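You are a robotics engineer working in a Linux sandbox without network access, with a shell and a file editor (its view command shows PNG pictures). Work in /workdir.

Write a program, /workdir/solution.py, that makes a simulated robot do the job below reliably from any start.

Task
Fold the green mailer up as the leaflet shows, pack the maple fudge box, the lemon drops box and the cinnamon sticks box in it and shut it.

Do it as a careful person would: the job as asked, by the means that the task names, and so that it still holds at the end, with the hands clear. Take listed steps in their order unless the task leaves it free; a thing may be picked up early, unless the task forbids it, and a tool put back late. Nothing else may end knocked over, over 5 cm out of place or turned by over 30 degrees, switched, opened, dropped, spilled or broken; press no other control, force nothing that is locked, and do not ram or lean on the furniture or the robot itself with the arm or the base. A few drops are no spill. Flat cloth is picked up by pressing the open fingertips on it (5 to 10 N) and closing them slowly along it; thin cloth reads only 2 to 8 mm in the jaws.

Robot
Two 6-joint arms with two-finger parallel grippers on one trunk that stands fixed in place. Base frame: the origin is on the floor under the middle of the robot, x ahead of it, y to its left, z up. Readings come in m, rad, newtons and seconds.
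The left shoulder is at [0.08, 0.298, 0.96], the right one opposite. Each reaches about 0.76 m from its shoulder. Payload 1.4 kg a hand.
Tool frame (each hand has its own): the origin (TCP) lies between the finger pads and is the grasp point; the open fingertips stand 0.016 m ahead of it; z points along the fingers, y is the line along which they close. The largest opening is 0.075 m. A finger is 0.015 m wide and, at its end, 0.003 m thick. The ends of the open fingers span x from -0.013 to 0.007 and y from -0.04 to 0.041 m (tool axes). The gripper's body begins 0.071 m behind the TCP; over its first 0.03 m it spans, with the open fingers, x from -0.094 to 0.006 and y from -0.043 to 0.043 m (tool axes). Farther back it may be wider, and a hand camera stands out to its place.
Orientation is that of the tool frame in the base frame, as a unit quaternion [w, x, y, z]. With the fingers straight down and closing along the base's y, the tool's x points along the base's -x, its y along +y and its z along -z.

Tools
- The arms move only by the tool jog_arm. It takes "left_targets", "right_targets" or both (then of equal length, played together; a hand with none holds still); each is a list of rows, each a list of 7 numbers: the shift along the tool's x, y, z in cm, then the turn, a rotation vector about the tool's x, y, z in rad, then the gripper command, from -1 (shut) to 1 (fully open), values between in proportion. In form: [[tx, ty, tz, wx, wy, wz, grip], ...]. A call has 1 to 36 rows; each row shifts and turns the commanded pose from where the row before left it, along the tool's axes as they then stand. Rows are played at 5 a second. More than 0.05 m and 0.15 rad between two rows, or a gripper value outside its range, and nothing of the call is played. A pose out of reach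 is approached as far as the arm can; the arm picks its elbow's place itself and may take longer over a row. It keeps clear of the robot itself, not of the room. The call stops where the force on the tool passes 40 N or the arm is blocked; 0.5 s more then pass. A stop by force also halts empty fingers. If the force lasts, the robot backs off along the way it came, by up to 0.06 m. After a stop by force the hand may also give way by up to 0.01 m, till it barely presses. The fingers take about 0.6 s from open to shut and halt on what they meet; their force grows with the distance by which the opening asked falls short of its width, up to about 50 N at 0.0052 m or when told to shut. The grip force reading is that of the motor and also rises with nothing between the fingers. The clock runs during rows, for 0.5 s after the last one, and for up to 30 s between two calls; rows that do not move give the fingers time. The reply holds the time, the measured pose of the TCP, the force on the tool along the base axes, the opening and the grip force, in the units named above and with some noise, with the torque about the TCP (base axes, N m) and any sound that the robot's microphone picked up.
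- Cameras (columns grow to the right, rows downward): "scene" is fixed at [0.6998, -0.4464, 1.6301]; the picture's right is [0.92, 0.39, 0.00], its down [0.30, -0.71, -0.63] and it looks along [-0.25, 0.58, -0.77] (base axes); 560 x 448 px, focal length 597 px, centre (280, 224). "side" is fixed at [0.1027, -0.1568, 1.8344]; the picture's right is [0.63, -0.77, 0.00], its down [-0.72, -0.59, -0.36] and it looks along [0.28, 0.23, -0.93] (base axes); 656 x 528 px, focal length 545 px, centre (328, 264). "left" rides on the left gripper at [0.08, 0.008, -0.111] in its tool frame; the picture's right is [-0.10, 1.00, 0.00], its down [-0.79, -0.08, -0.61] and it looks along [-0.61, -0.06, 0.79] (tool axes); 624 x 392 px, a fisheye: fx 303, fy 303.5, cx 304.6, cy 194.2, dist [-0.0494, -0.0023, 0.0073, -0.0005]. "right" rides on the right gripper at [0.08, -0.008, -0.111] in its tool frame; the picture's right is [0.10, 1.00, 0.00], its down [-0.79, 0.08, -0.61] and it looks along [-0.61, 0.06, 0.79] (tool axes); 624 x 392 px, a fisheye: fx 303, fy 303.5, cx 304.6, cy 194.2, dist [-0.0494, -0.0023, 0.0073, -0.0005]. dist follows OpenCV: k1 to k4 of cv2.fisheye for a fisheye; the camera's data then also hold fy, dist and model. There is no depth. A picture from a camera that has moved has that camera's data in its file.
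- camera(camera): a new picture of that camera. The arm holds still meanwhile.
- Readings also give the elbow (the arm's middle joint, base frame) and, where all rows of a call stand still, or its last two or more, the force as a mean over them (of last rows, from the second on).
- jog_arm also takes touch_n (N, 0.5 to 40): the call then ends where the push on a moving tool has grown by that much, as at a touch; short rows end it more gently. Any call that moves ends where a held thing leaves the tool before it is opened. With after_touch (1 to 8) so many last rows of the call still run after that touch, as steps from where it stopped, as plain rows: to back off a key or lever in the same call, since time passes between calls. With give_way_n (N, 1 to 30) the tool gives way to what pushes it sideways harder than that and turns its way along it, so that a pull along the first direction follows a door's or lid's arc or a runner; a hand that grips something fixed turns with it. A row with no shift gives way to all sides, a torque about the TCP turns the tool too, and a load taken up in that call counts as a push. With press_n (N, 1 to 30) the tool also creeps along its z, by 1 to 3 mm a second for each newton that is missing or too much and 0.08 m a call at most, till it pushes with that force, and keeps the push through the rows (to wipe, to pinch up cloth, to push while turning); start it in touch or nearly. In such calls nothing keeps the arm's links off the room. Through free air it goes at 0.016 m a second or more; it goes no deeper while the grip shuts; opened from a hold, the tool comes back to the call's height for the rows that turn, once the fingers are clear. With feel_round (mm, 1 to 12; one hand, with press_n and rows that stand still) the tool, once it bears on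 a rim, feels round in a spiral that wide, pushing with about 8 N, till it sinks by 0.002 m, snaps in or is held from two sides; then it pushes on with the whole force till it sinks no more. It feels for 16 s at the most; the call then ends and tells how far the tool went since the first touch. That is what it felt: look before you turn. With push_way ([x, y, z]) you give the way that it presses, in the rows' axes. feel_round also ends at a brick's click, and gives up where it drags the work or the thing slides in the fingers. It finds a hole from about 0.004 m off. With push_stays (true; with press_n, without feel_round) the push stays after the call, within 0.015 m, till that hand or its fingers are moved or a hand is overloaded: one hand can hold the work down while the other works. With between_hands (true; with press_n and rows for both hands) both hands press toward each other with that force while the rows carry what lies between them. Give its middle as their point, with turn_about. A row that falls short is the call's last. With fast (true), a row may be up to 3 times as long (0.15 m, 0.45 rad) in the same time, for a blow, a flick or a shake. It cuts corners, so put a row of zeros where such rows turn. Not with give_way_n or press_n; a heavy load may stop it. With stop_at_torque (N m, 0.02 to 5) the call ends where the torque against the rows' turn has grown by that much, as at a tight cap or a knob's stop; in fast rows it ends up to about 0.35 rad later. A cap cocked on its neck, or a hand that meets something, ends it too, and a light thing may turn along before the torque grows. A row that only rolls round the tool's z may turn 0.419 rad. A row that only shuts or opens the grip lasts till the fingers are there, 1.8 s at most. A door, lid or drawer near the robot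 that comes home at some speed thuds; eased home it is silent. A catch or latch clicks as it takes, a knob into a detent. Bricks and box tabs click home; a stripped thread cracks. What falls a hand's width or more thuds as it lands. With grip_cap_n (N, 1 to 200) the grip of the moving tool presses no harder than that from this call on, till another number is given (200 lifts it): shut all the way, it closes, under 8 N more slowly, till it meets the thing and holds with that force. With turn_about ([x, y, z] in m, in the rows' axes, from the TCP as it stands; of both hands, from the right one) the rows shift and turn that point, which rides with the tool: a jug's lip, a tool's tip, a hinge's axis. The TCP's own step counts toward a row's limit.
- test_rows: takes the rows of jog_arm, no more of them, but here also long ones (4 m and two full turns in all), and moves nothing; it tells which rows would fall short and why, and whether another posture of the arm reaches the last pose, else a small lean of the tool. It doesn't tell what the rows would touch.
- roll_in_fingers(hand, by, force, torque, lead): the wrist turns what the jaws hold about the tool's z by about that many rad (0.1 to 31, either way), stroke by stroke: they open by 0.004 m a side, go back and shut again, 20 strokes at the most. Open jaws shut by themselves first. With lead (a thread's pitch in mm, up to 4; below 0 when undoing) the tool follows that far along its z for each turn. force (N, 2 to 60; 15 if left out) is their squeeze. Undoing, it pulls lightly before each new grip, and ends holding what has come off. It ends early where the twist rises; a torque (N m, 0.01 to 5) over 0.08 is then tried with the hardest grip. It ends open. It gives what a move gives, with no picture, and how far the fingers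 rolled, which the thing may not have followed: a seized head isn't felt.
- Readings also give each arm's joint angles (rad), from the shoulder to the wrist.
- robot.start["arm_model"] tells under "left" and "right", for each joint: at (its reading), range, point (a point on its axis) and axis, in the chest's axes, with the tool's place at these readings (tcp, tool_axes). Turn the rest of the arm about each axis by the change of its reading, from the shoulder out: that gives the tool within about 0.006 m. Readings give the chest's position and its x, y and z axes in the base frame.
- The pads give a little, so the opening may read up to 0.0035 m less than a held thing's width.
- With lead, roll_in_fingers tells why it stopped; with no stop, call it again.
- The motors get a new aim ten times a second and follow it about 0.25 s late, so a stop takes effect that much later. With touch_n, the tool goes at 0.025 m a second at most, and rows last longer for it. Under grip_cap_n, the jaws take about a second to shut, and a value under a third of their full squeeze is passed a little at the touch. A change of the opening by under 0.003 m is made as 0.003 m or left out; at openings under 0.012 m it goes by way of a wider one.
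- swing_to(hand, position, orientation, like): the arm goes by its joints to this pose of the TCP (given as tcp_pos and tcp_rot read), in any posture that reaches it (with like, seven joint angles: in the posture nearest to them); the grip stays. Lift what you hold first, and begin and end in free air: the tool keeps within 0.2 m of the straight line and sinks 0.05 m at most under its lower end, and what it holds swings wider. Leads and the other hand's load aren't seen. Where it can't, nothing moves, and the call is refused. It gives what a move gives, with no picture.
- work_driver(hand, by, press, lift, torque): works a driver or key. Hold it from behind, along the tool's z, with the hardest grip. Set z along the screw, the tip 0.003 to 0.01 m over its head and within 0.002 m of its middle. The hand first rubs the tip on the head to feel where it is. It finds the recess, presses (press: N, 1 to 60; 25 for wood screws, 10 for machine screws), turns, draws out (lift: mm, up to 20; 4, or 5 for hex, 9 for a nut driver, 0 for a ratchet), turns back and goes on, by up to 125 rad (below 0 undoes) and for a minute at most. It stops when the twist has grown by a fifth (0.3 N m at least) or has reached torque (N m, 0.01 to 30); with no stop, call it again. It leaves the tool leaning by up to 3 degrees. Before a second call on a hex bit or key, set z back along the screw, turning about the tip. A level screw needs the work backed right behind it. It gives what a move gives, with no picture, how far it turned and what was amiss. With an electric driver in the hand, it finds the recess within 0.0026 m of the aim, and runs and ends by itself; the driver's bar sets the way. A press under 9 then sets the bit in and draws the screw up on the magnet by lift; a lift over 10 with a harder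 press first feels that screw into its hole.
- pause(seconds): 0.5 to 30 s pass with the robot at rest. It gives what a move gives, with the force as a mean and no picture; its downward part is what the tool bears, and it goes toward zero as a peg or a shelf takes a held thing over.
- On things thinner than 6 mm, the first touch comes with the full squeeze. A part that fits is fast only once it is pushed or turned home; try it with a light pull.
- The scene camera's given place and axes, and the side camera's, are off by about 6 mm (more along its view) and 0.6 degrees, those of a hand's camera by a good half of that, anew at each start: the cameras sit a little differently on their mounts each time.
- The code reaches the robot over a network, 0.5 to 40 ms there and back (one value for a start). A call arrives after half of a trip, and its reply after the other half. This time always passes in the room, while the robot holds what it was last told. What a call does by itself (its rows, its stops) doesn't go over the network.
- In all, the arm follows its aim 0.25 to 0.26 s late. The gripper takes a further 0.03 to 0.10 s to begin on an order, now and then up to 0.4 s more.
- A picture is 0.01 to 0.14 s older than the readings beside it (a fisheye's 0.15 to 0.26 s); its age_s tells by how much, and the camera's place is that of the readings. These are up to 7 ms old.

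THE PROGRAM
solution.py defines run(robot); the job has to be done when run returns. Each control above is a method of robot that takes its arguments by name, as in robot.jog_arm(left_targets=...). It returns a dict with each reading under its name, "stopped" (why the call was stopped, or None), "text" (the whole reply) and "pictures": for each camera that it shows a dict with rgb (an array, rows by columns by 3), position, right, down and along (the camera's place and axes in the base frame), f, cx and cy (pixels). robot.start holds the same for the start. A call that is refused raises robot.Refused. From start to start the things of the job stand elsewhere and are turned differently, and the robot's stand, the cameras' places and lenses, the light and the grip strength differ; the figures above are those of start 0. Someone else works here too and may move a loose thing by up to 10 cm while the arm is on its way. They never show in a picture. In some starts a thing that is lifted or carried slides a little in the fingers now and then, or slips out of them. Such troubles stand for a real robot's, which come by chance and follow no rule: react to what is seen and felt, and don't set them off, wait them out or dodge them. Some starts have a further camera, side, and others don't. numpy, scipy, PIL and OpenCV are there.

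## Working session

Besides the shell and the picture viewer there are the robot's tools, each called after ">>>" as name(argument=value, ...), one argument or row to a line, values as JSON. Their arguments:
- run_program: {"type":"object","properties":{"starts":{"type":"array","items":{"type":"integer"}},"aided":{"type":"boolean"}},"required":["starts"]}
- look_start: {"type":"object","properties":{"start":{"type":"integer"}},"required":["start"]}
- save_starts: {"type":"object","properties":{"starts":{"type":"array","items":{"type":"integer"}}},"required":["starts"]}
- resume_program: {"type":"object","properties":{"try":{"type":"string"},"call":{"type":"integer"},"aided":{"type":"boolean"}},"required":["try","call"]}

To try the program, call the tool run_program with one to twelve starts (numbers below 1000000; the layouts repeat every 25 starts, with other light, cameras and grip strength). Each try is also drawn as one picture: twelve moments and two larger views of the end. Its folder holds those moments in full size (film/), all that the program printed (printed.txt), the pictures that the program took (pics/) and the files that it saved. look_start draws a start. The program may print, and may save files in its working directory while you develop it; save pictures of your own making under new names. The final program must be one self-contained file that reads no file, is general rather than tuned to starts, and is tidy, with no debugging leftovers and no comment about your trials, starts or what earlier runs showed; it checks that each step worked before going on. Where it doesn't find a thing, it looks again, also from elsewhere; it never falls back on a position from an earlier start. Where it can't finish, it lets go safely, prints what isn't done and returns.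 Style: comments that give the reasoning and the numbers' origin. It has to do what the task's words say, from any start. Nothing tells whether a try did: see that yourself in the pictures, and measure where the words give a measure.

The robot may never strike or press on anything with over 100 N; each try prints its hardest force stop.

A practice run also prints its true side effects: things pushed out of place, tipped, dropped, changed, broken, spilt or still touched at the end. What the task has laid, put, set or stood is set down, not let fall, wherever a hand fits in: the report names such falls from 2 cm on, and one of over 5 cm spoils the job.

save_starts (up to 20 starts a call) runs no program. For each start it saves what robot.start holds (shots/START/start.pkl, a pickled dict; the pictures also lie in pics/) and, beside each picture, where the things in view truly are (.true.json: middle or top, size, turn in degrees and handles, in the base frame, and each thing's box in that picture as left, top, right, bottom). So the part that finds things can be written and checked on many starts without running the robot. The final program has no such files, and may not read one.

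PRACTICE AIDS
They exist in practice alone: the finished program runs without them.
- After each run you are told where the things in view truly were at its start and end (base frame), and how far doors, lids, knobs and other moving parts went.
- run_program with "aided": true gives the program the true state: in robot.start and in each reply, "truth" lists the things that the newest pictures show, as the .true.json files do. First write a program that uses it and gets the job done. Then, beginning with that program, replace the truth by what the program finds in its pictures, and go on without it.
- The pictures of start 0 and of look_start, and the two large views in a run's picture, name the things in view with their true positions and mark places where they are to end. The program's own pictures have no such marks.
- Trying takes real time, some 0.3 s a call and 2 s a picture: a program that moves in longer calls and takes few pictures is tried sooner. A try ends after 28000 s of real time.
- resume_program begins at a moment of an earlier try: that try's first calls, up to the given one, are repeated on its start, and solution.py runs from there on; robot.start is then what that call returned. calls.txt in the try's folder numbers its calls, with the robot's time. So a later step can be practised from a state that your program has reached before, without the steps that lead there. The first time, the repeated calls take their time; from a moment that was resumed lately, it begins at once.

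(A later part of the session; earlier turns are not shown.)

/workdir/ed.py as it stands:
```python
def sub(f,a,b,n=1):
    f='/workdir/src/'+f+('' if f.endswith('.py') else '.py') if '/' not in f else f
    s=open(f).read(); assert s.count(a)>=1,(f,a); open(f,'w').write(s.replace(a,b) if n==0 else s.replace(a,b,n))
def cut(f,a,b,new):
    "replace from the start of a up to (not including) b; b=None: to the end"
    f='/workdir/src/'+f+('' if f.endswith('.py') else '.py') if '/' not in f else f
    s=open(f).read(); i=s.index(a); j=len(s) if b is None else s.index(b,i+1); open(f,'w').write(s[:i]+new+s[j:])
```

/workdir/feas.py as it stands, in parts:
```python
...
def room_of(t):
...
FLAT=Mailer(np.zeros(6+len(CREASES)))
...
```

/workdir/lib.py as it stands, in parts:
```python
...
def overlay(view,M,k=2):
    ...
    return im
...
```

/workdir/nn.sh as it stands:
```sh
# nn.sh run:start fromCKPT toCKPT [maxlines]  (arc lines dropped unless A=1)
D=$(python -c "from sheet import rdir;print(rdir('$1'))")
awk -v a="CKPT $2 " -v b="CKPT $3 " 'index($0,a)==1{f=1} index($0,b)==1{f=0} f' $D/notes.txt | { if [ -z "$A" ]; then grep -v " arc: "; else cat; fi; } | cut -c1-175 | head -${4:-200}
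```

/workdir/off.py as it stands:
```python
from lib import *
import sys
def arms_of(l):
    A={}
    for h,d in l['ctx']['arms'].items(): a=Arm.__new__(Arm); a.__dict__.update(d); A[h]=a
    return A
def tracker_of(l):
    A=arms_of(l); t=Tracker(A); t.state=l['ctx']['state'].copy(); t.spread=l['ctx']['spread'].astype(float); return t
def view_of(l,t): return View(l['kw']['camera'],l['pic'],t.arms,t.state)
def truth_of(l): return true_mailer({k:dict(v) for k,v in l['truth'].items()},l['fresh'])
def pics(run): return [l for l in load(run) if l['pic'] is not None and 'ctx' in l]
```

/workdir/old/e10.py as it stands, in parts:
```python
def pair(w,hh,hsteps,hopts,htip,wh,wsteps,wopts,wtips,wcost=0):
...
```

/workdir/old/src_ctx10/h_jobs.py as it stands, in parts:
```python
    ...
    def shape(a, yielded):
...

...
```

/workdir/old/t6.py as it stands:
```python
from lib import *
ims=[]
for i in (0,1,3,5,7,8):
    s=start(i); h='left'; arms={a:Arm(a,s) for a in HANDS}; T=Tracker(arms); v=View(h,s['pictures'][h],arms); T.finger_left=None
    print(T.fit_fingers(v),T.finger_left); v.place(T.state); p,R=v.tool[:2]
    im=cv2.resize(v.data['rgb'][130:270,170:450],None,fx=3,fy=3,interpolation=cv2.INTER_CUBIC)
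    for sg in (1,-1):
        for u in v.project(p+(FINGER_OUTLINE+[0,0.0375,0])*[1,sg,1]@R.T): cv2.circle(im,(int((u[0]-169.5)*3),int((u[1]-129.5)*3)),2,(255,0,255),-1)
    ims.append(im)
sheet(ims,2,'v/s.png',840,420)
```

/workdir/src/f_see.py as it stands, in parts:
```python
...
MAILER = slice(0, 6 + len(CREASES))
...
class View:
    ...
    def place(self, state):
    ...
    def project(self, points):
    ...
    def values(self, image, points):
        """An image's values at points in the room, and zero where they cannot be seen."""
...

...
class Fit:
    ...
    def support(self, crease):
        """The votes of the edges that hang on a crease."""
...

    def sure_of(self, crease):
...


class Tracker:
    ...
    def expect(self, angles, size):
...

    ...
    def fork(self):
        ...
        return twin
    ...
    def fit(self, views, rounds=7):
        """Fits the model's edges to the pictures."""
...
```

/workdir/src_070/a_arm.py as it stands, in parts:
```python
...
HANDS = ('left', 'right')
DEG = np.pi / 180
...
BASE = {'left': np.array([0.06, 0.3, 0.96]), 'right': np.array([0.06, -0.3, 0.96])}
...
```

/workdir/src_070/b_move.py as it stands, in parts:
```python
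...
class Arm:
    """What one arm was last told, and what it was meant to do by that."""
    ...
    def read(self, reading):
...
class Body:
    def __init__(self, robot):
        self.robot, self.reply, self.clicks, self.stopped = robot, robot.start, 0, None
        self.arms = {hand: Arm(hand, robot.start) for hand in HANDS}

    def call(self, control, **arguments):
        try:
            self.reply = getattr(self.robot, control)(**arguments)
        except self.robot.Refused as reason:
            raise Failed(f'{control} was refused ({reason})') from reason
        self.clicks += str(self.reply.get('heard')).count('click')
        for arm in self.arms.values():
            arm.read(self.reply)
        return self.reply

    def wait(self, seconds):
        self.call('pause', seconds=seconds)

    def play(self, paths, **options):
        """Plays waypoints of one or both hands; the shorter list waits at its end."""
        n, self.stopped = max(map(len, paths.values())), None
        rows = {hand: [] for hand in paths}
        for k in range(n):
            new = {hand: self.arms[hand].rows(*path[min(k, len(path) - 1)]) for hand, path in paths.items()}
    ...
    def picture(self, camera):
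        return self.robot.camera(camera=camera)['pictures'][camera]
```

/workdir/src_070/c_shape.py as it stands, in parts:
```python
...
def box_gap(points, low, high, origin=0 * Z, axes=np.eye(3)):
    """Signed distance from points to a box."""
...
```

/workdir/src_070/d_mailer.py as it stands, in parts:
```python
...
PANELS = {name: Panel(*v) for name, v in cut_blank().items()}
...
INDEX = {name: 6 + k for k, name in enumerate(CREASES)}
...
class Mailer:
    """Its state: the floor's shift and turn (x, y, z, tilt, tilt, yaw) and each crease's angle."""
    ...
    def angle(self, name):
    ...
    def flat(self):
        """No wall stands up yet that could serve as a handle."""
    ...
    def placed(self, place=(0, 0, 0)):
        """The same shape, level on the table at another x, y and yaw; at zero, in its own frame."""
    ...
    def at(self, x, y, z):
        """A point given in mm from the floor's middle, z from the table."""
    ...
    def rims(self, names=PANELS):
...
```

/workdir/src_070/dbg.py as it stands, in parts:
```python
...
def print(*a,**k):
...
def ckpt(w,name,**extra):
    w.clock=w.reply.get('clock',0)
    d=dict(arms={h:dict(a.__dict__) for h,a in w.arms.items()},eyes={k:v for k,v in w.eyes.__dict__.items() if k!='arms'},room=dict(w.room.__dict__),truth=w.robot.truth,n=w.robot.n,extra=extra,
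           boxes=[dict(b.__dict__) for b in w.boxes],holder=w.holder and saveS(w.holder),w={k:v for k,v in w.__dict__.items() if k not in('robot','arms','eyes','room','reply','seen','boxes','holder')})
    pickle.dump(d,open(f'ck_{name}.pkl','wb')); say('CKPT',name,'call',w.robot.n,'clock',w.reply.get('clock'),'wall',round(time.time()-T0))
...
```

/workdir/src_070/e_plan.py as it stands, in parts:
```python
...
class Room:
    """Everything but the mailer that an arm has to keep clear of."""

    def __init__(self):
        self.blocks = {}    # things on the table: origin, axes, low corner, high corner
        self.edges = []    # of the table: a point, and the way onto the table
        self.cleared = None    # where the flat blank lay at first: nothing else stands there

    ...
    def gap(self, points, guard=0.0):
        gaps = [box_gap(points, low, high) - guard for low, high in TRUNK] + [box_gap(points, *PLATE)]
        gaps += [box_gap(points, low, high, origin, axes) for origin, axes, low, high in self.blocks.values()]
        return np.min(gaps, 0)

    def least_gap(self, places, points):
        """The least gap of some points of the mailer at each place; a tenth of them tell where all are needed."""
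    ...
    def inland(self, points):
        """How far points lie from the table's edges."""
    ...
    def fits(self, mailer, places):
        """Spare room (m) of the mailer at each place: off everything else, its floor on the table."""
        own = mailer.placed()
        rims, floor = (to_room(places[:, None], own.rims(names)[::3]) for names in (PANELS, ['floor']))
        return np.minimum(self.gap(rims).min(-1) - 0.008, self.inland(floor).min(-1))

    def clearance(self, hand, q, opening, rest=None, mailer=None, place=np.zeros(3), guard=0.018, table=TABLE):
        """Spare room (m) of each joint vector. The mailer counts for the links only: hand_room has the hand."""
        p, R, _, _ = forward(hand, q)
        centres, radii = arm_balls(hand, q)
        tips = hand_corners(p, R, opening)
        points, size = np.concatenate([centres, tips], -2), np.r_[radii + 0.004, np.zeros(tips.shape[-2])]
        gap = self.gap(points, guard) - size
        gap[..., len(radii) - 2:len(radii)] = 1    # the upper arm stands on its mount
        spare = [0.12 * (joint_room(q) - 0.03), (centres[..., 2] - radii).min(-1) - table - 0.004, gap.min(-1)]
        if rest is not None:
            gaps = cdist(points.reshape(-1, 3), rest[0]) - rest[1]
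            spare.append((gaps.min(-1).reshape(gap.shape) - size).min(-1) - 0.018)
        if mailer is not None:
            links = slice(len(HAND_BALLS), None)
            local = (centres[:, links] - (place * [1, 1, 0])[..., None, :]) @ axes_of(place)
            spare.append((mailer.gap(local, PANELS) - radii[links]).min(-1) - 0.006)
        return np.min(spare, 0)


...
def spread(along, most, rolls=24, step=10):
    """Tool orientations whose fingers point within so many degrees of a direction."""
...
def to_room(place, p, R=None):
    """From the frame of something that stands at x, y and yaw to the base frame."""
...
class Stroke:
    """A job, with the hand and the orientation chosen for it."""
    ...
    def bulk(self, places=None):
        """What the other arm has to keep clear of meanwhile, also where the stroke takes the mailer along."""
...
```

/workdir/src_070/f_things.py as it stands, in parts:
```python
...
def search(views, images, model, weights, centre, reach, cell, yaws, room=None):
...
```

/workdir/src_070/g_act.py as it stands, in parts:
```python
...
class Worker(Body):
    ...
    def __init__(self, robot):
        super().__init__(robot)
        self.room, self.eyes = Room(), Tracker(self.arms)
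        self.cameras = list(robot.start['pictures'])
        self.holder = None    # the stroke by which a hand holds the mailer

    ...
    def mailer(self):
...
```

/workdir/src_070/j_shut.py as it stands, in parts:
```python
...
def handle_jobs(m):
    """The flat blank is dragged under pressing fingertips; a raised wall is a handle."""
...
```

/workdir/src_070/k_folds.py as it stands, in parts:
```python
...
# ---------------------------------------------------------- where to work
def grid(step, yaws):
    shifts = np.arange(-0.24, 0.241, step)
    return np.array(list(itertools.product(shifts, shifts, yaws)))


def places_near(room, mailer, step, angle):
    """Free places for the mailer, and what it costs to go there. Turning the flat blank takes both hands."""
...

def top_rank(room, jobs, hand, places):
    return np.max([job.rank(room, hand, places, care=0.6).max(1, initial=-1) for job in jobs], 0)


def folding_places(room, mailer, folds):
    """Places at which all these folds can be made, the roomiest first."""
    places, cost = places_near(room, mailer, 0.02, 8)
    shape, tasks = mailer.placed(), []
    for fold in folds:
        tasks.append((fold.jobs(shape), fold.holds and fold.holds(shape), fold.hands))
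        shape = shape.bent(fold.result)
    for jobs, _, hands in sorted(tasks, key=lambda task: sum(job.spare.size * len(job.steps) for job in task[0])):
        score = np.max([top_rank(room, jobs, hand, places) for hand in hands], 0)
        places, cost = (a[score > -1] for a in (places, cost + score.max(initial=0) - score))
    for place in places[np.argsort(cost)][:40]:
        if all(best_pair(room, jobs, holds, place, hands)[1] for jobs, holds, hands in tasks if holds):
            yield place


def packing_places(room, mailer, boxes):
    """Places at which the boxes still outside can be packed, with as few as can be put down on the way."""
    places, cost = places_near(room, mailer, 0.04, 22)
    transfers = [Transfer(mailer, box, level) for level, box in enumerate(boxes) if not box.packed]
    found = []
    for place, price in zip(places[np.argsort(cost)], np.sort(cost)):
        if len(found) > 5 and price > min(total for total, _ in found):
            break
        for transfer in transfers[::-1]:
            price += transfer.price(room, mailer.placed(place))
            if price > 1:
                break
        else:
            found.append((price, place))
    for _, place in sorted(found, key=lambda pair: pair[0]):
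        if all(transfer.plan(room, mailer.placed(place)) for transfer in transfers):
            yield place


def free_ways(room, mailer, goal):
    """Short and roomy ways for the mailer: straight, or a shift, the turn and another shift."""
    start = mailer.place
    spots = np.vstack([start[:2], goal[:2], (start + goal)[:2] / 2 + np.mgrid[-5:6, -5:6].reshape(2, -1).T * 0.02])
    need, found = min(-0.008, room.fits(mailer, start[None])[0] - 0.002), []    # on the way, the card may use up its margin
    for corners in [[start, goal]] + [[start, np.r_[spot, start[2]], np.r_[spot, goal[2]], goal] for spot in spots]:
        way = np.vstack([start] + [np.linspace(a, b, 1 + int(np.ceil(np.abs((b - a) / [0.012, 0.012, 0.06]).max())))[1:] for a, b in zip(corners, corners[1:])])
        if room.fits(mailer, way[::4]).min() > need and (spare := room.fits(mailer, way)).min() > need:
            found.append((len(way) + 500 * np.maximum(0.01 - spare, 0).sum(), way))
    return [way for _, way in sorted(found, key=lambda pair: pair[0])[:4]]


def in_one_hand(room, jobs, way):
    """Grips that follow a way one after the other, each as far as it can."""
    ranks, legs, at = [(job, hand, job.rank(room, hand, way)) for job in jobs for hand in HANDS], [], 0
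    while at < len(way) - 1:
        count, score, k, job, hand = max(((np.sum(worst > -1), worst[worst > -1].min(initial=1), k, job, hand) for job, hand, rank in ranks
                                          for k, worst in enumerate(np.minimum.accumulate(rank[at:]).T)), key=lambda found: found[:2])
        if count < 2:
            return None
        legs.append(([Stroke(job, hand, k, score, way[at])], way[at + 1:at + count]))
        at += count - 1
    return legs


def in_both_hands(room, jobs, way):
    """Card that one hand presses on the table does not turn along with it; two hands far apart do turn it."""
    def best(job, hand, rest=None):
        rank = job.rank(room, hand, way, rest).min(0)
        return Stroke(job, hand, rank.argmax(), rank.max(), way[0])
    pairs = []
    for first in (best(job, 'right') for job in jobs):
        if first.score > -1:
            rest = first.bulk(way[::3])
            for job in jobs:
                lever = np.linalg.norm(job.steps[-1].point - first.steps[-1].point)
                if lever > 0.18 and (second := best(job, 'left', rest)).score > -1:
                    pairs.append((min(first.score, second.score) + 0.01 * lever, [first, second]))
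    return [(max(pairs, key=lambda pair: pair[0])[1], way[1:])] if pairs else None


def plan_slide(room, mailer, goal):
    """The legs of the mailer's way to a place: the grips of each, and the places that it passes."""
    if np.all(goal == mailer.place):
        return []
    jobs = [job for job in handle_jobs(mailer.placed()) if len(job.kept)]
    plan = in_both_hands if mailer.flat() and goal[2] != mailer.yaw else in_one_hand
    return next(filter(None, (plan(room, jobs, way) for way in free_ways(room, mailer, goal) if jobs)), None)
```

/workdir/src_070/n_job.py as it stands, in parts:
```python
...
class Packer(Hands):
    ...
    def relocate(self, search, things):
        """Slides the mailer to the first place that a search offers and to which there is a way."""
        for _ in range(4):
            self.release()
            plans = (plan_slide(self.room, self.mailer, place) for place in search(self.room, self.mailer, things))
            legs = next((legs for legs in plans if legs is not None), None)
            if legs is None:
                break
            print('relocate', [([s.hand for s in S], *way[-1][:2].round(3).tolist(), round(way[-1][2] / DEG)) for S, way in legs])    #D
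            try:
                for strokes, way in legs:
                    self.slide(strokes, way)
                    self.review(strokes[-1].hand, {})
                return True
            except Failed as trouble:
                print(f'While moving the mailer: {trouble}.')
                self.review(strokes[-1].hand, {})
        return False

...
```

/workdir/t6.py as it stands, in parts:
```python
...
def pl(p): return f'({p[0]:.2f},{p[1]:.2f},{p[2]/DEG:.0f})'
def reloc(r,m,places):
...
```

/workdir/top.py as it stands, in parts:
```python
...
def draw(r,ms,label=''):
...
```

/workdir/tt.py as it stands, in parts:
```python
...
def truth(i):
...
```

View /workdir/v/s.png

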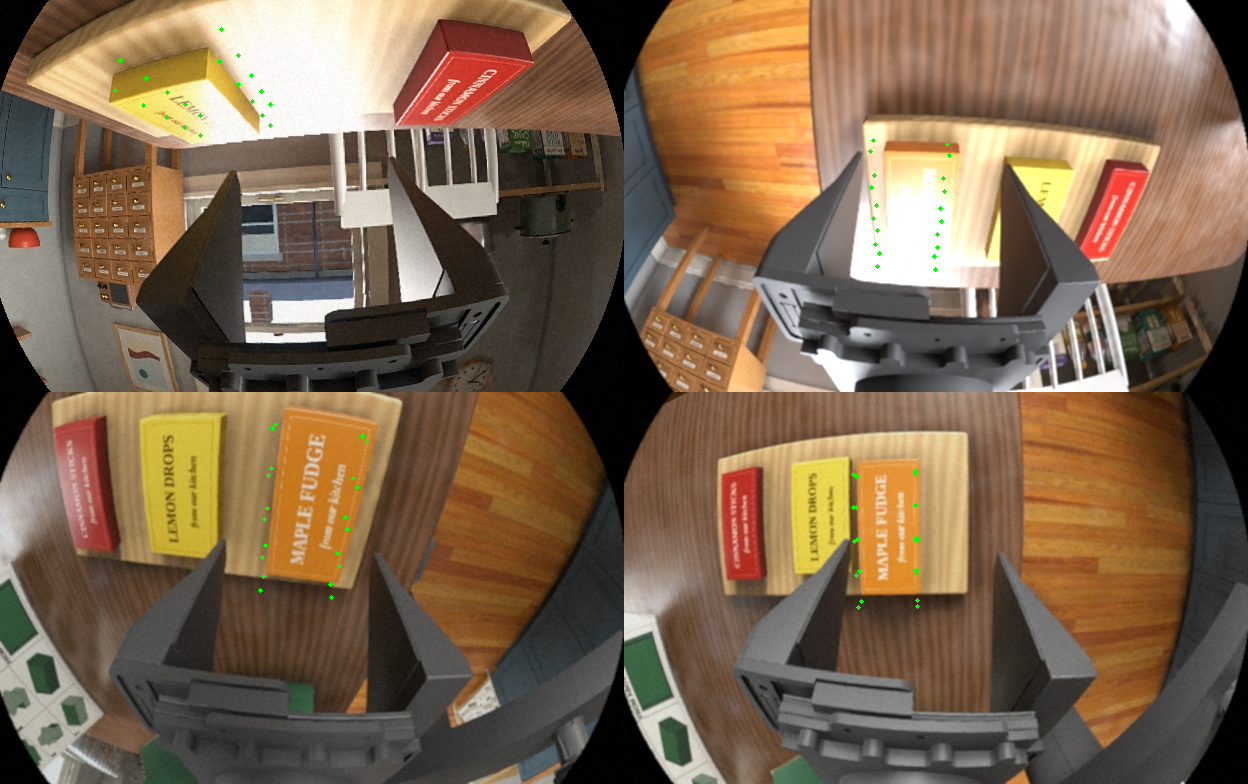

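```bash
cd /workdir && A=1 sh nn.sh 70:43 D3 zz 36 | cut -c1-150; echo; A=1 sh nn.sh 70:29 D3 zz 19 | cut -c1-150; echo;  A=1 sh nn.sh 70:30 D3 zz 200 | grep "see\|FAIL\|While" | cut -c1-150 | head -24
```

```text
CKPT D3 call 1104 clock 1510.3 wall 1419
--- lid shut left 9
   look 1112 left 1  [-1 -2 -3] [-1 5 0] beR:-68>90
  1114 arc: off [2 -1 1] w 74.7 F [5 8 3] Ft [-5 -6 -4] lid=-38 moved [4 -1 0]
  1118 arc: off [2 3 1] w 74.7 F [4 6 3] lid=-18 tuck=75 moved [4 -1 0]
  1122 arc: off [0 -1 0] w 74.7 F [5 5 3] lid=6 tuck=86 moved [4 -1 0]
  1125 arc: off [0 -2 0] w 59.8 F [3 3 3] Ft [-2 -1 -3] lid=22 tuck=95 moved [4 -1 0]
  1128 arc: off [0 -2 -1] w 44.3 F [1 0 4] lid=37 tuck=107 moved [4 2 0]
  1130 arc: off [-1 1 1] w 46.2 F [0 0 6] Ft [-3 0 -3] lid=45 tuck=115 moved [4 2 0]
  1131 arc: off [0 -4 -5] w 46.2 F [0 -2 7] Ft [-3 2 -1] lid=63 tuck=108 moved [4 2 0]
  1132 arc: off [0 -2 -6] w 43.7 F [2 0 5] Ft [-4 1 2] lid=74 tuck=106 moved [4 2 0]
  1133 arc: off [0 -2 -6] w 43.7 F [2 0 1] Ft [-4 0 4]  moved [4 2 0]
  1134 arc: off [-1 -1 -4] w 43.7 F [2 0 -1] Ft [-5 0 6]  moved [3 3 0]
  1135 arc: off [-12 -7 -5] w 47.7 F [4 2 1] Ft [-4 0 6] tuck=102 moved [-3 -5 0]
  1136 arc: off [-14 -10 -5] rot [-2 3 1] w 51.8 F [3 3 0] Ft [-3 1 5]  moved [-3 -6 1]
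  1137 arc: off [-3 -9 -2] w 55.8 F [1 2 0] Ft [-2 2 5]  moved [-3 -6 0]
  1138 arc: off [-1 -6 -3] w 59.8 F [-3 0 1] Ft [-3 3 5]  moved [-3 -6 0]
  1139 arc: off [0 -2 0] w 64.8 F [-1 0 2] Ft [-3 3 5]  moved [-3 -6 0]
  1140 arc: off [0 1 -1] w 69.8 F [-3 -2 3] Ft [-4 2 5]  moved [-3 -6 0]
  1141 arc: off [3 8 1] w 74.7 F [-3 -2 4] Ft [-3 1 6] lid=76 moved [-3 -6 1]
  1142 arc: off [3 7 0] w 74.7 F [-5 -4 2] Ft [-2 2 7] lid=86 tuck=93 moved [-3 -6 1]
  1143 pressed: off [3 7 0] w 74.7 F [-4 -4 2] Ft [-2 2 7]  moved [-3 -6 1]
   1148 see0 336/442 ['lid 85'] [-1 3 0]  | 
--- lid shut left 0
   look 1151 left 1  [-2 -2 -1] [0 2 0] 
  1154 arc: off [0 -7 2] w 74.7 F [0 -5 11] Ft [-4 3 -2] lid=92 tuck=88 moved [3 1 0]
  1157 arc: off [0 1 -2] w 74.7 F [0 1 -2] Ft [-3 -1 4]  moved [3 1 0]
  1160 arc: off [3 1 4] w 74.7 F [-5 -2 -1]  moved [3 1 0]
  1161 arc: off [-4 -3 -2] w 60.8 F [0 1 2] Ft [-4 0 0]  moved [3 1 0]
  1162 arc: off [-1 -4 -3] w 45.0 F [0 2 2] Ft [-5 -1 0]  moved [3 1 0]
  1164 arc: off [1 -2 -1] w 47.7 F [3 1 1] Ft [-9 -2 1]  moved [3 1 0]
  1165 arc: off [-1 -1 -1] w 47.7 F [-1 0 2] Ft [-10 -2 2]  moved [3 1 0]
  1166 arc: off [-1 -2 -5] w 45.0 F [0 1 2] Ft [-4 -1 5]  moved [3 1 0]
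  1167 arc: off [-2 -2 -5] w 45.0 F [-6 -1 0] Ft [1 0 7]  moved [3 1 0]
  1168 arc: off [1 1 0] w 45.0 F [-6 0 1] Ft [0 0 6]  moved [3 1 0]
  1169 arc: off [-2 -14 -5] rot [-3 1 0] w 47.7 F [2 1 1] Ft [-3 1 7]  moved [3 1 0]

CKPT D3 call 1040 clock 1410.3 wall 1310
--- lid shut right 9
   look 1047 right 1  [0 -2 -2] [-3 3 0] innerL:97>102
  1049 arc: off [0 -1 1] w 75.0 F [-8 5 3]  moved [1 4 0]
  1053 arc: off [-2 4 0] w 74.9 F [-7 5 3] lid=-18 tuck=77 moved [1 4 0]
  1057 arc: off [0 0 0] w 75.0 F [-7 4 3] back=91 lid=5 tuck=88 moved [1 4 0]
  1060 arc: off [0 -4 0] w 58.5 F [-5 2 2] lid=22 tuck=98 moved [1 4 0]
  1063 arc: off [0 0 0] w 45.0 F [-3 0 4] lid=32 tuck=113 moved [1 4 0]
  1065 arc: off [-1 0 -1] w 46.2 F [1 -1 8] Ft [1 3 -2] lid=47 moved [1 6 0]
  1066 arc: off [0 -3 -5] w 46.2 F [0 -2 7] Ft [0 3 0] lid=62 tuck=111 moved [1 7 0]
  1067 arc: off [-1 0 -6] w 43.7 F [0 0 6] Ft [3 2 1] lid=74 moved [1 9 0]
  1068 arc: off [-2 0 -6] w 43.7 F [-4 0 2] Ft [5 2 3]  moved [1 9 0]
  1069 arc: off [-2 0 -5] w 43.7 F [-5 1 1] Ft [6 2 5]  moved [1 9 0]
  1070 arc: off [15 -9 -14] rot [-3 -3 -1] w 47.9 F [-6 2 1] Ft [5 2 7] lid=81 tuck=98 moved [13 1 0]
While folding the lid: the hand was held up.
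   1076 see0 329/364 ['lid 41'] [-2 3 0] innerL:97>102 | lid=43 tuck=70
--- lid shut left 12
   look 1080 left 1  [0 1 -1] [-2 3 0] innerL:97>102
  1082 arc: off [0 -8 -7] w 75.0 F [1 -2 2]  moved [1 3 0]

While folding the lid: the hand was held up.
   1087 see0 489/594 ['lid 60'] [-1 -3 0]  | lid=61 tuck=106
   1118 see0 353/413 ['lid 76'] [0 -1 -2] lid:91>76 tuck:88>99 | 
   1150 see0 359/429 ['lid 76'] [-1 -1 -1] lid:91>76 innerR:97>101 | 
   1183 see0 361/448 ['lid 80'] [-2 -2 0] lid:91>80 innerL:98>102 innerR:97>101 | 
   1216 see0 441/521 ?? ['lid 90'] [-2 -2 0] innerL:98>102 innerR:97>101 | 
   1219 see1 484/545 ['lid 84'] [-2 -2 0] lid:92>84 innerL:98>102 | 
   1252 see0 439/509 ?? ['lid 91'] [-2 -2 0] innerL:98>102 innerR:97>101 | 
   1255 see1 514/546 ?? ['lid 89'] [-2 -2 0] innerL:98>102 innerR:97>101 | 
   1258 see2 454/484 ?? ['lid 90'] [-2 -2 0] innerL:98>102 innerR:97>101 | 
   1264 see0 464/505 ?? ['lid 89'] [-2 -2 0]  | 
   1267 see1 544/650 ['lid 83'] [-1 -2 0] lid:92>83 innerL:98>102 | 
FAILED there is no place at which the lid can be folded
```

```bash
cd /workdir && cat > t42.py <<'E'
from off import *
ims=[]; P=pics('70:30')
for n in (1118,1219):
    ls=[l for l in P if l['n']<=n][-3:]; t=tracker_of(ls[-1]); V=[view_of(l,t) for l in ls]; row=[]
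    for lid in (91,78):
        g=t.fork(); g.expect({'lid':lid,'tuck':90},4); f=g.fit(V); M=Mailer(f.state[MAILER]); s=f.support('lid')
        print(n,[v.name for v in V],lid,'->',round(M.angle('lid')),round(M.angle('tuck')),round(M.angle('back')),f.found.sum(),len(f.found),round(f.score),'support',s.sum().round(),len(s),f.sure_of('lid'),round(f.spread[INDEX['lid'],INDEX['lid']]**.5/DEG,1))
        for v in (V[0],V[-1]):
            v.place(f.state); k=2 if v.name in HANDS else 3; im=overlay(v,M,k); c=v.project(M.at(0,0,50)[None])[0]*k; x=int(np.clip(c[0]-190,0,im.shape[1]-380)); y=int(np.clip(c[1]-190,0,im.shape[0]-380)); row.append(im[y:y+380,x:x+380])
    ims.append(np.hstack(row))
cv2.imwrite('v/s.png',np.vstack(ims)[...,::-1])
E
OMP_NUM_THREADS=1 python t42.py
```

```text
1118 ['scene', 'side', 'left'] 91 -> 91 90 93 368 422 269 support 55.0 94 False 3.9
1118 ['scene', 'side', 'left'] 78 -> 75 90 93 359 410 263 support 94.0 166 True 0.9
1219 ['side', 'left', 'left'] 91 -> 90 90 90 192 351 -35 support -4.0 75 False 4.0
1219 ['side', 'left', 'left'] 78 -> 83 90 91 205 391 -53 support -38.0 185 False 1.6
```

View /workdir/v/s.png

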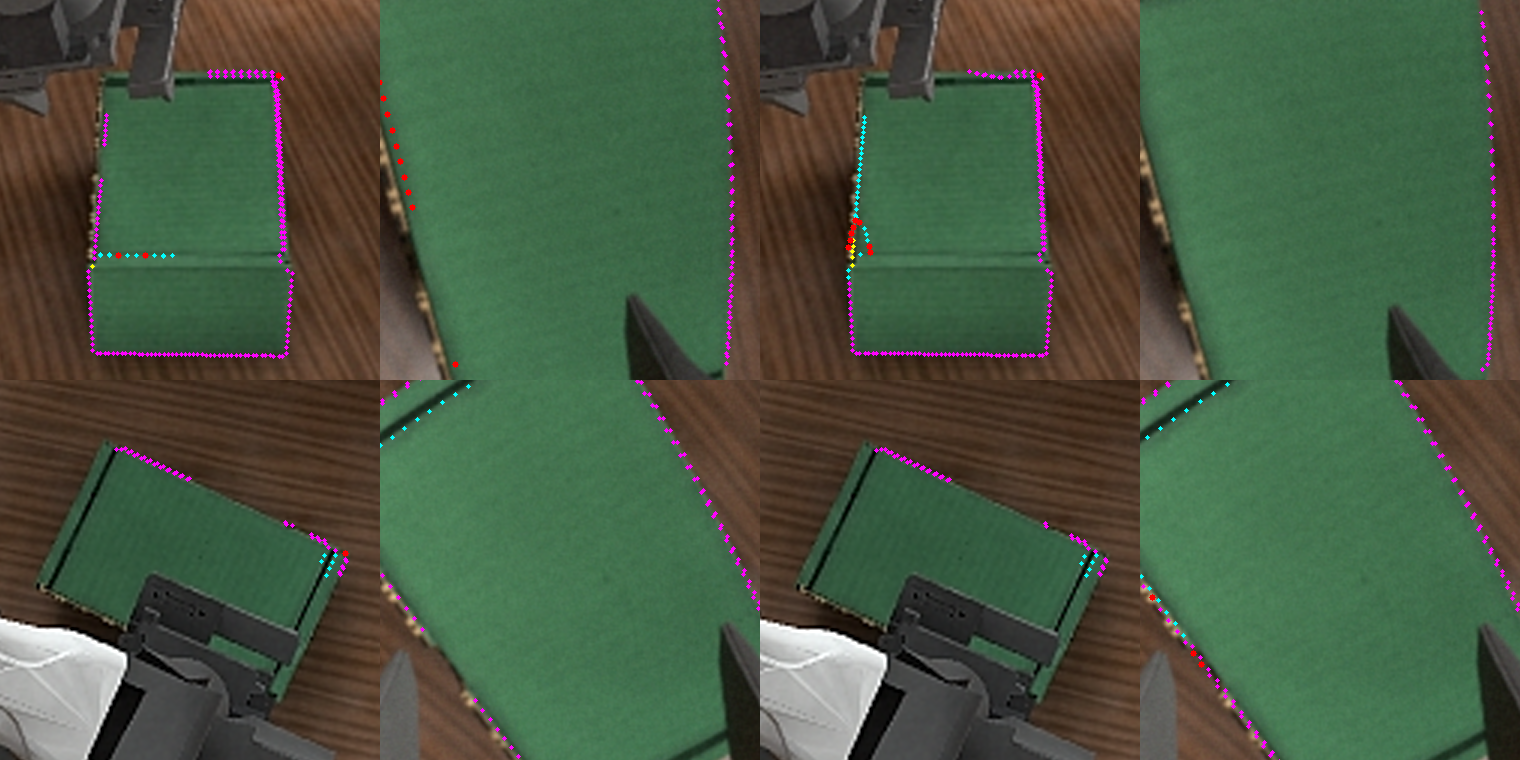

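```bash
cd /workdir && cat top.py feas.py | cut -c1-240 | head -40; cat t6.py | cut -c1-240; cat > t43.py <<'E'
from feas import *
for i in range(25):
    r,P=room_of(truth(i))[:2] if isinstance(room_of(truth(i)),tuple) else (room_of(truth(i)),None)
    print(i,(r.cleared*[1,1,1/DEG]).round(2),end=' | ')
E
OMP_NUM_THREADS=1 python t43.py
```

```text
from feas import *
def px(p): return (int(250-p[1]*420),int(400-p[0]*420))
def draw(r,ms,label=''):
    im=np.full((420,470,3),255,np.uint8)
    for lo,hi in TRUNK: cv2.rectangle(im,px(lo),px(hi),(120,120,120),1)
    for o,R,lo,hi in r.blocks.values():
        pts=np.array([px(o+R@np.array(c)) for c in itertools.product(*zip(lo,hi))]); cv2.polylines(im,[cv2.convexHull(pts)],True,(200,100,0),1)
    for p,w in r.edges: a=np.cross(w,Z); cv2.line(im,px(p-2*a),px(p+2*a),(150,80,40),1)
    for m,c in zip(ms,[(0,150,0),(255,0,0),(0,0,255),(255,0,255)]):
        for n,P in PANELS.items(): R,t=m.frames[n]; cv2.polylines(im,[np.array([px(t+R@q) for q in P.corners])],True,c,1)
    cv2.putText(im,label,(5,15),0,.5,(0,0,0)); return im
if __name__=='__main__':
    ims=[]
    for i,G in ((13,[.30,.19,-89]),(15,[.33,.22,-94]),(19,[.30,.19,-89]),(2,[.33,.15,-94]),(0,[.34,.25,-92]),(7,[.34,.2,-92])):
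        r=room_of(truth(i)); m=FLAT.placed(r.cleared); ims.append(draw(r,[m,m.placed(np.array(G)*[1,1,DEG]).bent({'front':73})],str(i)))
    cv2.imwrite('v/s.png',np.vstack([np.hstack(ims[:3]),np.hstack(ims[3:])])[...,::-1])
from lib import *
import sys,time
LEAF=pickle.load(open('leaf.pkl','rb'))
def room_of(t):
    l=t['lemon drops box']; o=np.array([*l['centre'][:2],TABLE]); R=turn(l['yaw']*DEG*Z); r=Room()
    r.blocks['board']=(o,R,np.array([-.078,-.133,0]),np.array([.078,.133,.016]))
    for n in BOXES: r.blocks[n]=true_box(t,n).block()
    c=t["green mailer"]; r.cleared=np.array([*c["centre"][:2],c["yaw"]*DEG])
    r.blocks['leaflet']=leaflet_block(min(LEAF.items(),key=lambda kv:np.abs(np.array(truth(kv[0])['green mailer']['centre'])-c['centre']).sum())[1])
    r.edges=[(o+R@[0,-.19,0],R@Y),(o+R@[-.85,0,0],R@X),(o+R@[.2,0,0],-R@X)]; return r
FLAT=Mailer(np.zeros(6+len(CREASES)))
def grid(i,m=FLAT):
    t=truth(i); r=room_of(t); c=t['green mailer']; p0=np.array([*c['centre'][:2],c['yaw']*DEG])
    P=np.array([p0+[x,y,a*DEG] for x in np.arange(-.18,.19,.03) for y in np.arange(-.18,.19,.03) for a in range(-75,76,15)])
    return r,p0,P[(r.fits(m,P)>0)|(np.abs(P-p0).sum(1)<1e-6)]
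def cost(P,p0): return np.hypot(*(P-p0)[:,:2].T)+0.15*np.abs((P-p0)[:,2])
def sc(r,jobs,P,hands=HANDS): return np.max([j.rank(r,h,P).max(1,initial=-1) for j in jobs for h in hands],0)
TRAYM=FLAT.bent({'front':89,'back':89,'lid':-38,**{f'{p} {s}':a for p,a in(('front ear',89.5),('back ear',89.5),('outer',90),('top',79),('inner',101)) for s in 'LR'}})
from feas import *
def pl(p): return f'({p[0]:.2f},{p[1]:.2f},{p[2]/DEG:.0f})'
def reloc(r,m,places):
    for k,p in enumerate(places):
        legs=plan_slide(r,m,p)
        if legs is not None: return m.placed(p),(pl(p)+(f'k{k}' if k else '')+''.join('+'.join(s.hand[0].upper() for s in l[0]) for l in legs) if legs else '')
    return None,''
def room_for(r,m,folds):
    for n in sorted({len(folds),(len(folds)+1)//2,1})[::-1]:
        q,s=reloc(r,m,folding_places(r,m,folds[:n]))
        if q: return q,s+(f'n{n}' if n<len(folds) else '')+' '
    return m.placed([.35,.2,-1.5]),'FAIL '
for i in map(int,sys.argv[1:]):
    t=truth(i); r=room_of(t); m=FLAT.placed(r.cleared); out=[pl(m.place)]
    boxes=[true_box(t,n) for n in BOXES]
    for name,folds in (('F',FRONT),('A',WALLS),('B',RIGHT_SIDE),('C',None),('D',LID)):
        t0=time.time()
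        if folds:
            m,s=room_for(r,m,folds)
            for k,f in enumerate(folds):
                for _ in range(2):
                    sh=m.placed(); q,a,b=best_pair(r,f.jobs(sh),f.holds and f.holds(sh),m.place,f.hands)
                    if a or _: break
                    m,x=room_for(r,m,folds[k:]); s+=' '+x
                s+=(a.hand[0]+f'{q*1000:.0f}' if a else '?'); m=m.bent(f.result)
        else:
            q,s=reloc(r,m,packing_places(r,m,boxes)); m=q or m
            for lv,b in enumerate(boxes):
                x=Transfer(m,b,lv).plan(r,m); s+=(x[0].hand[0]+f'{x[0].score*1000:.0f}'+('' if x[2] else '*')) if x else '?'; r=r.without(b.name)
        out.append(f'{name} {s} {time.time()-t0:.0f}s')
    print(i,' | '.join(out),flush=True)
0 [0.32 0.27 -36] | 1 [0.33 0.19 -35] | 2 [0.24 0.21 -25] | 3 [0.32 0.24 -44] | 4 [0.42 -0.14 -80] | 5 [0.31 0.15 -65] | 6 [0.35 0.23 -42] | 7 [0.38 0.27 -49] | 8 [0.4 0.19 -44] | 9 [0.32 0.04 -82] | 10 [0.3 0.21 -48] | 11 [0.43 -0.18 -81] | 12 [0.34 0.25 -46] | 13 [0.28 0.19 -17] | 14 [0.32 0.23 -78] | 15 [0.32 0.21 -7] | 16 [0.32 0.3 -65] | 17 [0.34 0.25 -68] | 18 [0.29 0.15 -52] | 19 [0.28 0.17 -41] | 20 [0.32 0.16 -16] | 21 [0.31 0.28 -40] | 22 [0.34 0.2 -20] | 23 [0.39 0.16 -69] | 24 [0.36 0.2 -64] | 
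```

```bash
cd /workdir && cat > t43.py <<'E'
from top import *
ims=[]
for i in (2,13,18,19,3,4):
    r=room_of(truth(i)); m=FLAT.placed(r.cleared); ims.append(draw(r,[m],str(i)))
cv2.imwrite('v/s.png',np.vstack([np.hstack(ims[:3]),np.hstack(ims[3:])])[...,::-1])
E
OMP_NUM_THREADS=1 python t43.py; sed -n '/^def leaflet_block/,/^def /p' src/f_things.py | head -12; cat src/c_shape.py | sed -n '/^def box_gap/,/^$/p'; head -22 src/a_arm.py
```

```text
def leaflet_block(place):
    return np.r_[place[:2], TABLE], axes_of(place) @ LEAFLET_LEAN, np.array([-0.222, -0.008, 0]), np.array([0.222, 0.12, 0.31])


def find_leaflet(views, mailer):
def box_gap(points, low, high, origin=0 * Z, axes=np.eye(3)):
    """Signed distance from points to a box."""
    d = np.abs(axes.T @ points.reshape(-1, 3).T - (origin @ axes + np.add(low, high) / 2)[:, None]) - np.subtract(high, low)[:, None] / 2
    inside = np.minimum(d.max(0), 0)
    np.maximum(d, 0, out=d)
    return (np.sqrt(np.einsum('ij,ij->j', d, d)) + inside).reshape(points.shape[:-1])
import copy
import functools
import itertools
import time

import cv2
import numpy as np
from scipy.ndimage import gaussian_filter, map_coordinates
from scipy.spatial.distance import cdist
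from scipy.spatial.transform import Rotation, Slerp

X, Y, Z = np.eye(3)
HANDS = ('left', 'right')
DEG = np.pi / 180


class Failed(Exception):
    """A step that could not be done."""


class Moved(Failed):
    """A thing is not where it was, so the step was not begun."""
```

View /workdir/v/s.png

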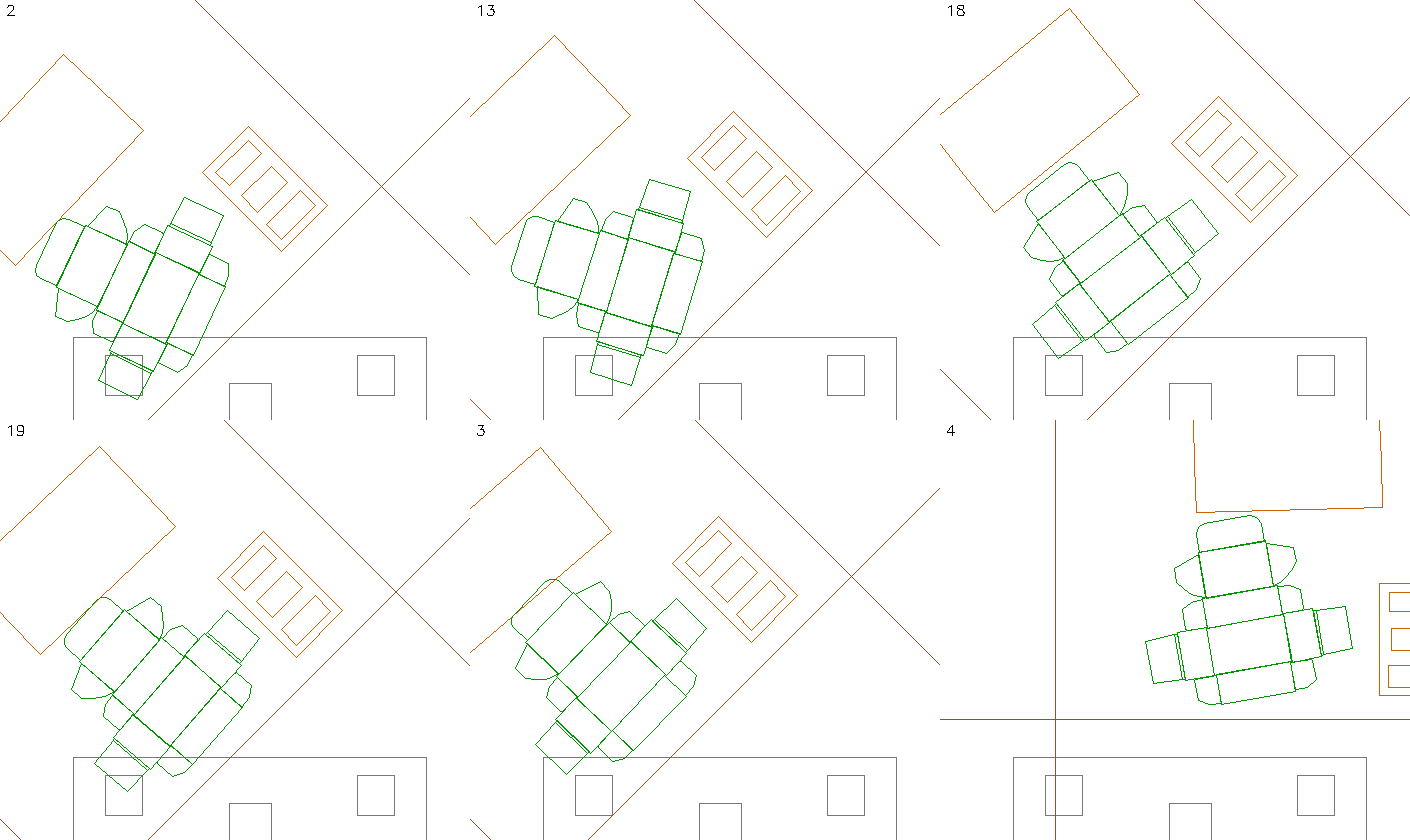

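```bash
cd /workdir && python - <<'E'
from ed import *
cut('k_folds.py',"def grid(step, yaws):","def top_rank(",'''class Ways:
    """The mailer's cheapest ways to all places of a grid round it; the closer a way passes anything, the more it costs."""

    def __init__(self, room, mailer, turning):
        half = np.array([26, 26, 24 * turning])
        self.cells = np.indices(2 * half + 1).reshape(3, -1).T - half
        self.places, self.start = mailer.place + self.cells * [0.01, 0.01, 4 * DEG], len(self.cells) // 2
        middles, gap = self.places[:, :2], np.full(len(self.cells), -1.0)
        reach = cdist(middles, [base[:2] for base in BASE.values()]).min(1)
        near = (reach < 0.5) & (middles[:, 0] > 0.19) & (np.linalg.norm(middles - room.cleared[:2], axis=1) < 0.26)
        near |= np.abs(self.cells[:, :2]).max(1) < 11 * (not near[self.start])    # someone may have pushed it out of these bounds
        for part in np.array_split(np.flatnonzero(near), 20):
            gap[part] = room.fits(mailer, self.places[part])
        free = gap > min(0.002, gap[self.start] - 0.002)
        nodes, toll = np.flatnonzero(free), 1 + (np.maximum(0.024 - gap, 0) / 0.005) ** 2    # pictures place things within some 0.01 m
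        steps = np.array(list(itertools.product((-1, 0, 1), repeat=3)))
        cells = self.cells[nodes, None] + steps
        a, b = np.repeat(nodes, len(steps)), np.ravel_multi_index((cells + half).reshape(-1, 3).T, 2 * half + 1, mode='clip')
        length = 0.01 * np.linalg.norm(self.cells[a] - self.cells[b], axis=1)
        graph = csr_matrix(((length * (toll[a] + toll[b]) / 2)[free[b]], (a[free[b]], b[free[b]])), (len(gap),) * 2)
        self.cost, self.before = dijkstra(graph, indices=self.start, return_predecessors=True)
        self.restful = np.isfinite(self.cost) & (gap > min(0.008, gap[self.start] - 0.001))

    def ends(self, strides):
        """Some of the places at which the mailer may stand, and what it costs to go there, as metres of spare room."""
        ends = np.flatnonzero(self.restful & np.all(self.cells % strides == 0, 1))
        return self.places[ends], 0.01 * self.cost[ends] + 0.002 * (ends != self.start)

    def to(self, place):
        nodes = [np.abs(self.places - place).sum(1).argmin()]
        while nodes[-1] != self.start:
            nodes.append(self.before[nodes[-1]])
        way = self.places[nodes[::-1]]
        for _ in range(3):    # rounds off the grid's corners
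            way[1:-1] += (way[:-2] + way[2:] - 2 * way[1:-1]) / 4
        return way


''')
sub('k_folds.py','''def folding_places(room, mailer, folds):
    """Places at which all these folds can be made, the roomiest first."""
    places, cost = places_near(room, mailer, 0.02, 8)
''','''def folding_places(room, mailer, ways, folds):
    """Places at which all these folds can be made, the roomiest first."""
    places, cost = ways.ends(2 if ways.cells[:, 2].any() else 1)
    if mailer.flat():    # the walls are folded with the lid away from the robot, so it had better turn that way at once
        cost += 0.01 * np.abs(places[:, 2] + np.pi / 2)
''')
sub('k_folds.py','''def packing_places(room, mailer, boxes):''','''def packing_places(room, mailer, ways, boxes):''')
sub('k_folds.py','''places_near(room, mailer, 0.04, 22)''','''ways.ends([4, 4, 5])''')
cut('k_folds.py',"def free_ways(","def in_one_hand(","")
s=open('src/k_folds.py').read(); s=s[:s.index('def in_both_hands(')]+'''def in_both_hands(room, jobs, way):
    """Card that one hand presses on the table does not turn along with it; two hands far apart do turn it."""
    def best(job, hand, part, rest=None):
        rank = job.rank(room, hand, part[::-2], rest).min(0)
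        return Stroke(job, hand, rank.argmax(), rank.max(), part[0])
    if np.ptp(way[:, 2]) < DEG:
        return in_one_hand(room, jobs, way)
    for count in sorted({len(way), min(len(way), 12), min(len(way), 6)})[::-1]:
        part, pairs = way[:count], []
        for first in (best(job, 'right', part) for job in jobs):
            if first.score > -1:
                rest = first.bulk(part[::3])
                for job in jobs:
                    lever = np.linalg.norm(job.steps[-1].point - first.steps[-1].point)
                    if lever > 0.18 and (second := best(job, 'left', part, rest)).score > -1:
                        pairs.append((min(first.score, second.score) + 0.01 * lever, [first, second]))
        if pairs:
            later = in_both_hands(room, jobs, way[count - 1:])
            return None if later is None else [(max(pairs, key=lambda pair: pair[0])[1], part[1:]), *later]
    return None


def plan_slide(room, mailer, search, things):
    """The legs of the mailer's way to the first place that a search offers: the grips of each, and the places that it passes."""
    jobs = [job for job in handle_jobs(mailer.placed()) if len(job.kept)]
    for turning in (False, True)[not mailer.flat():]:
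        ways = Ways(room, mailer, turning)
        for way in map(ways.to, itertools.islice(search(room, mailer, ways, things), 12)):
            legs = [] if len(way) == 1 else (in_both_hands if mailer.flat() else in_one_hand)(room, jobs, way) if jobs else None
            if legs is not None:
                return legs
    return None
'''
open('src/k_folds.py','w').write(s)
sub('a_arm.py',"from scipy.spatial.distance","from scipy.sparse import csr_matrix\nfrom scipy.sparse.csgraph import dijkstra\nfrom scipy.spatial.distance")
cut('e_plan.py','''        """Spare room (m) of the mailer at each place''','''    def clearance(''','''        """The mailer's gap to everything else at each place, or less where its floor is near the table's edge."""
        own = mailer.placed()
        return np.minimum(self.least_gap(places, own.rims()[::2]), 0.008 + self.inland(to_room(places[:, None], PANELS['floor'].corners)).min(-1))

''')
sub('e_plan.py','''    def __init__(self):
        self.blocks = {}''','''    def __init__(self, heed=lambda: None):
        self.heed = heed    # called now and then during long searches
        self.blocks = {}''')
sub('e_plan.py','''        gaps = [box_gap(points, low, high) - guard''','''        self.heed()
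        gaps = [box_gap(points, low, high) - guard''')
sub('g_act.py',"Room(), Tracker","Room(self.keep_in_touch), Tracker")
sub('b_move.py','''    def wait(self, seconds):
        self.call('pause', seconds=seconds)
''','''    def wait(self, seconds):
        self.call('pause', seconds=seconds)

    def keep_in_touch(self):
        """The robot is not left without a call for long while the program thinks."""
        if time.monotonic() - self.called > 20:
            self.wait(0.5)
''')
sub('b_move.py',"""        self.clicks += str(""","""        self.called = time.monotonic()
        self.clicks += str(""")
sub('b_move.py',"""        self.arms = {hand: Arm(hand, robot.start) for hand in HANDS}
""","""        self.arms, self.called = {hand: Arm(hand, robot.start) for hand in HANDS}, time.monotonic()
""")
sub('b_move.py',"""        return self.robot.camera(camera=camera)""","""        self.called = time.monotonic()
        return self.robot.camera(camera=camera)""")
sub('n_job.py',"""            plans = (plan_slide(self.room, self.mailer, place) for place in search(self.room, self.mailer, things))
            legs = next((legs for legs in plans if legs is not None), None)
""","""            legs = plan_slide(self.room, self.mailer, search, things)
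""")
sub('dbg.py',"room=dict(w.room.__dict__)","room={k:v for k,v in w.room.__dict__.items() if k!='heed'}")
sub('dbg.py',"if k not in('robot','arms'","if k not in('called','robot','arms'")
s=open('t6.py').read()
a=s.index('def reloc'); b=s.index('def room_for')
s=s[:a]+'''def reloc(r,m,search,things):
    legs=plan_slide(r,m,search,things)
    if legs is None: return None,''
    if not legs: return m,''
    p=legs[-1][1][-1]; g=r.fits(m,np.vstack([l[1] for l in legs])).min()
    return m.placed(p),pl(p)+''.join('+'.join(s.hand[0].upper() for s in l[0])+',' for l in legs)+f'g{g*1000:.0f}'
'''+s[b:].replace('folding_places(r,m,folds[:n])','folding_places,folds[:n]').replace('packing_places(r,m,boxes)','packing_places,boxes').replace("        t0=time.time()\n","        t0=time.time()\n        if name not in os.environ.get('PH','FABCD'): continue\n").replace('from feas import *','from feas import *\nimport os')
open('t6.py','w').write(s)
E
export OMP_NUM_THREADS=1 PH=FA; (python t6.py 2 13 18 19 3 15 > a.txt 2>&1 &  python t6.py 4 9 11 14 20 22 0 > b.txt 2>&1; wait); cat a.txt b.txt
```

```text
Traceback (most recent call last):
  File "/workdir/t6.py", line 19, in <module>
    if name not in os.environ.get('PH','FABCD'): continue
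                   ^^
NameError: name 'os' is not defined. Did you forget to import 'os'?
Traceback (most recent call last):
  File "/workdir/t6.py", line 19, in <module>
    if name not in os.environ.get('PH','FABCD'): continue
                   ^^
NameError: name 'os' is not defined. Did you forget to import 'os'?
```

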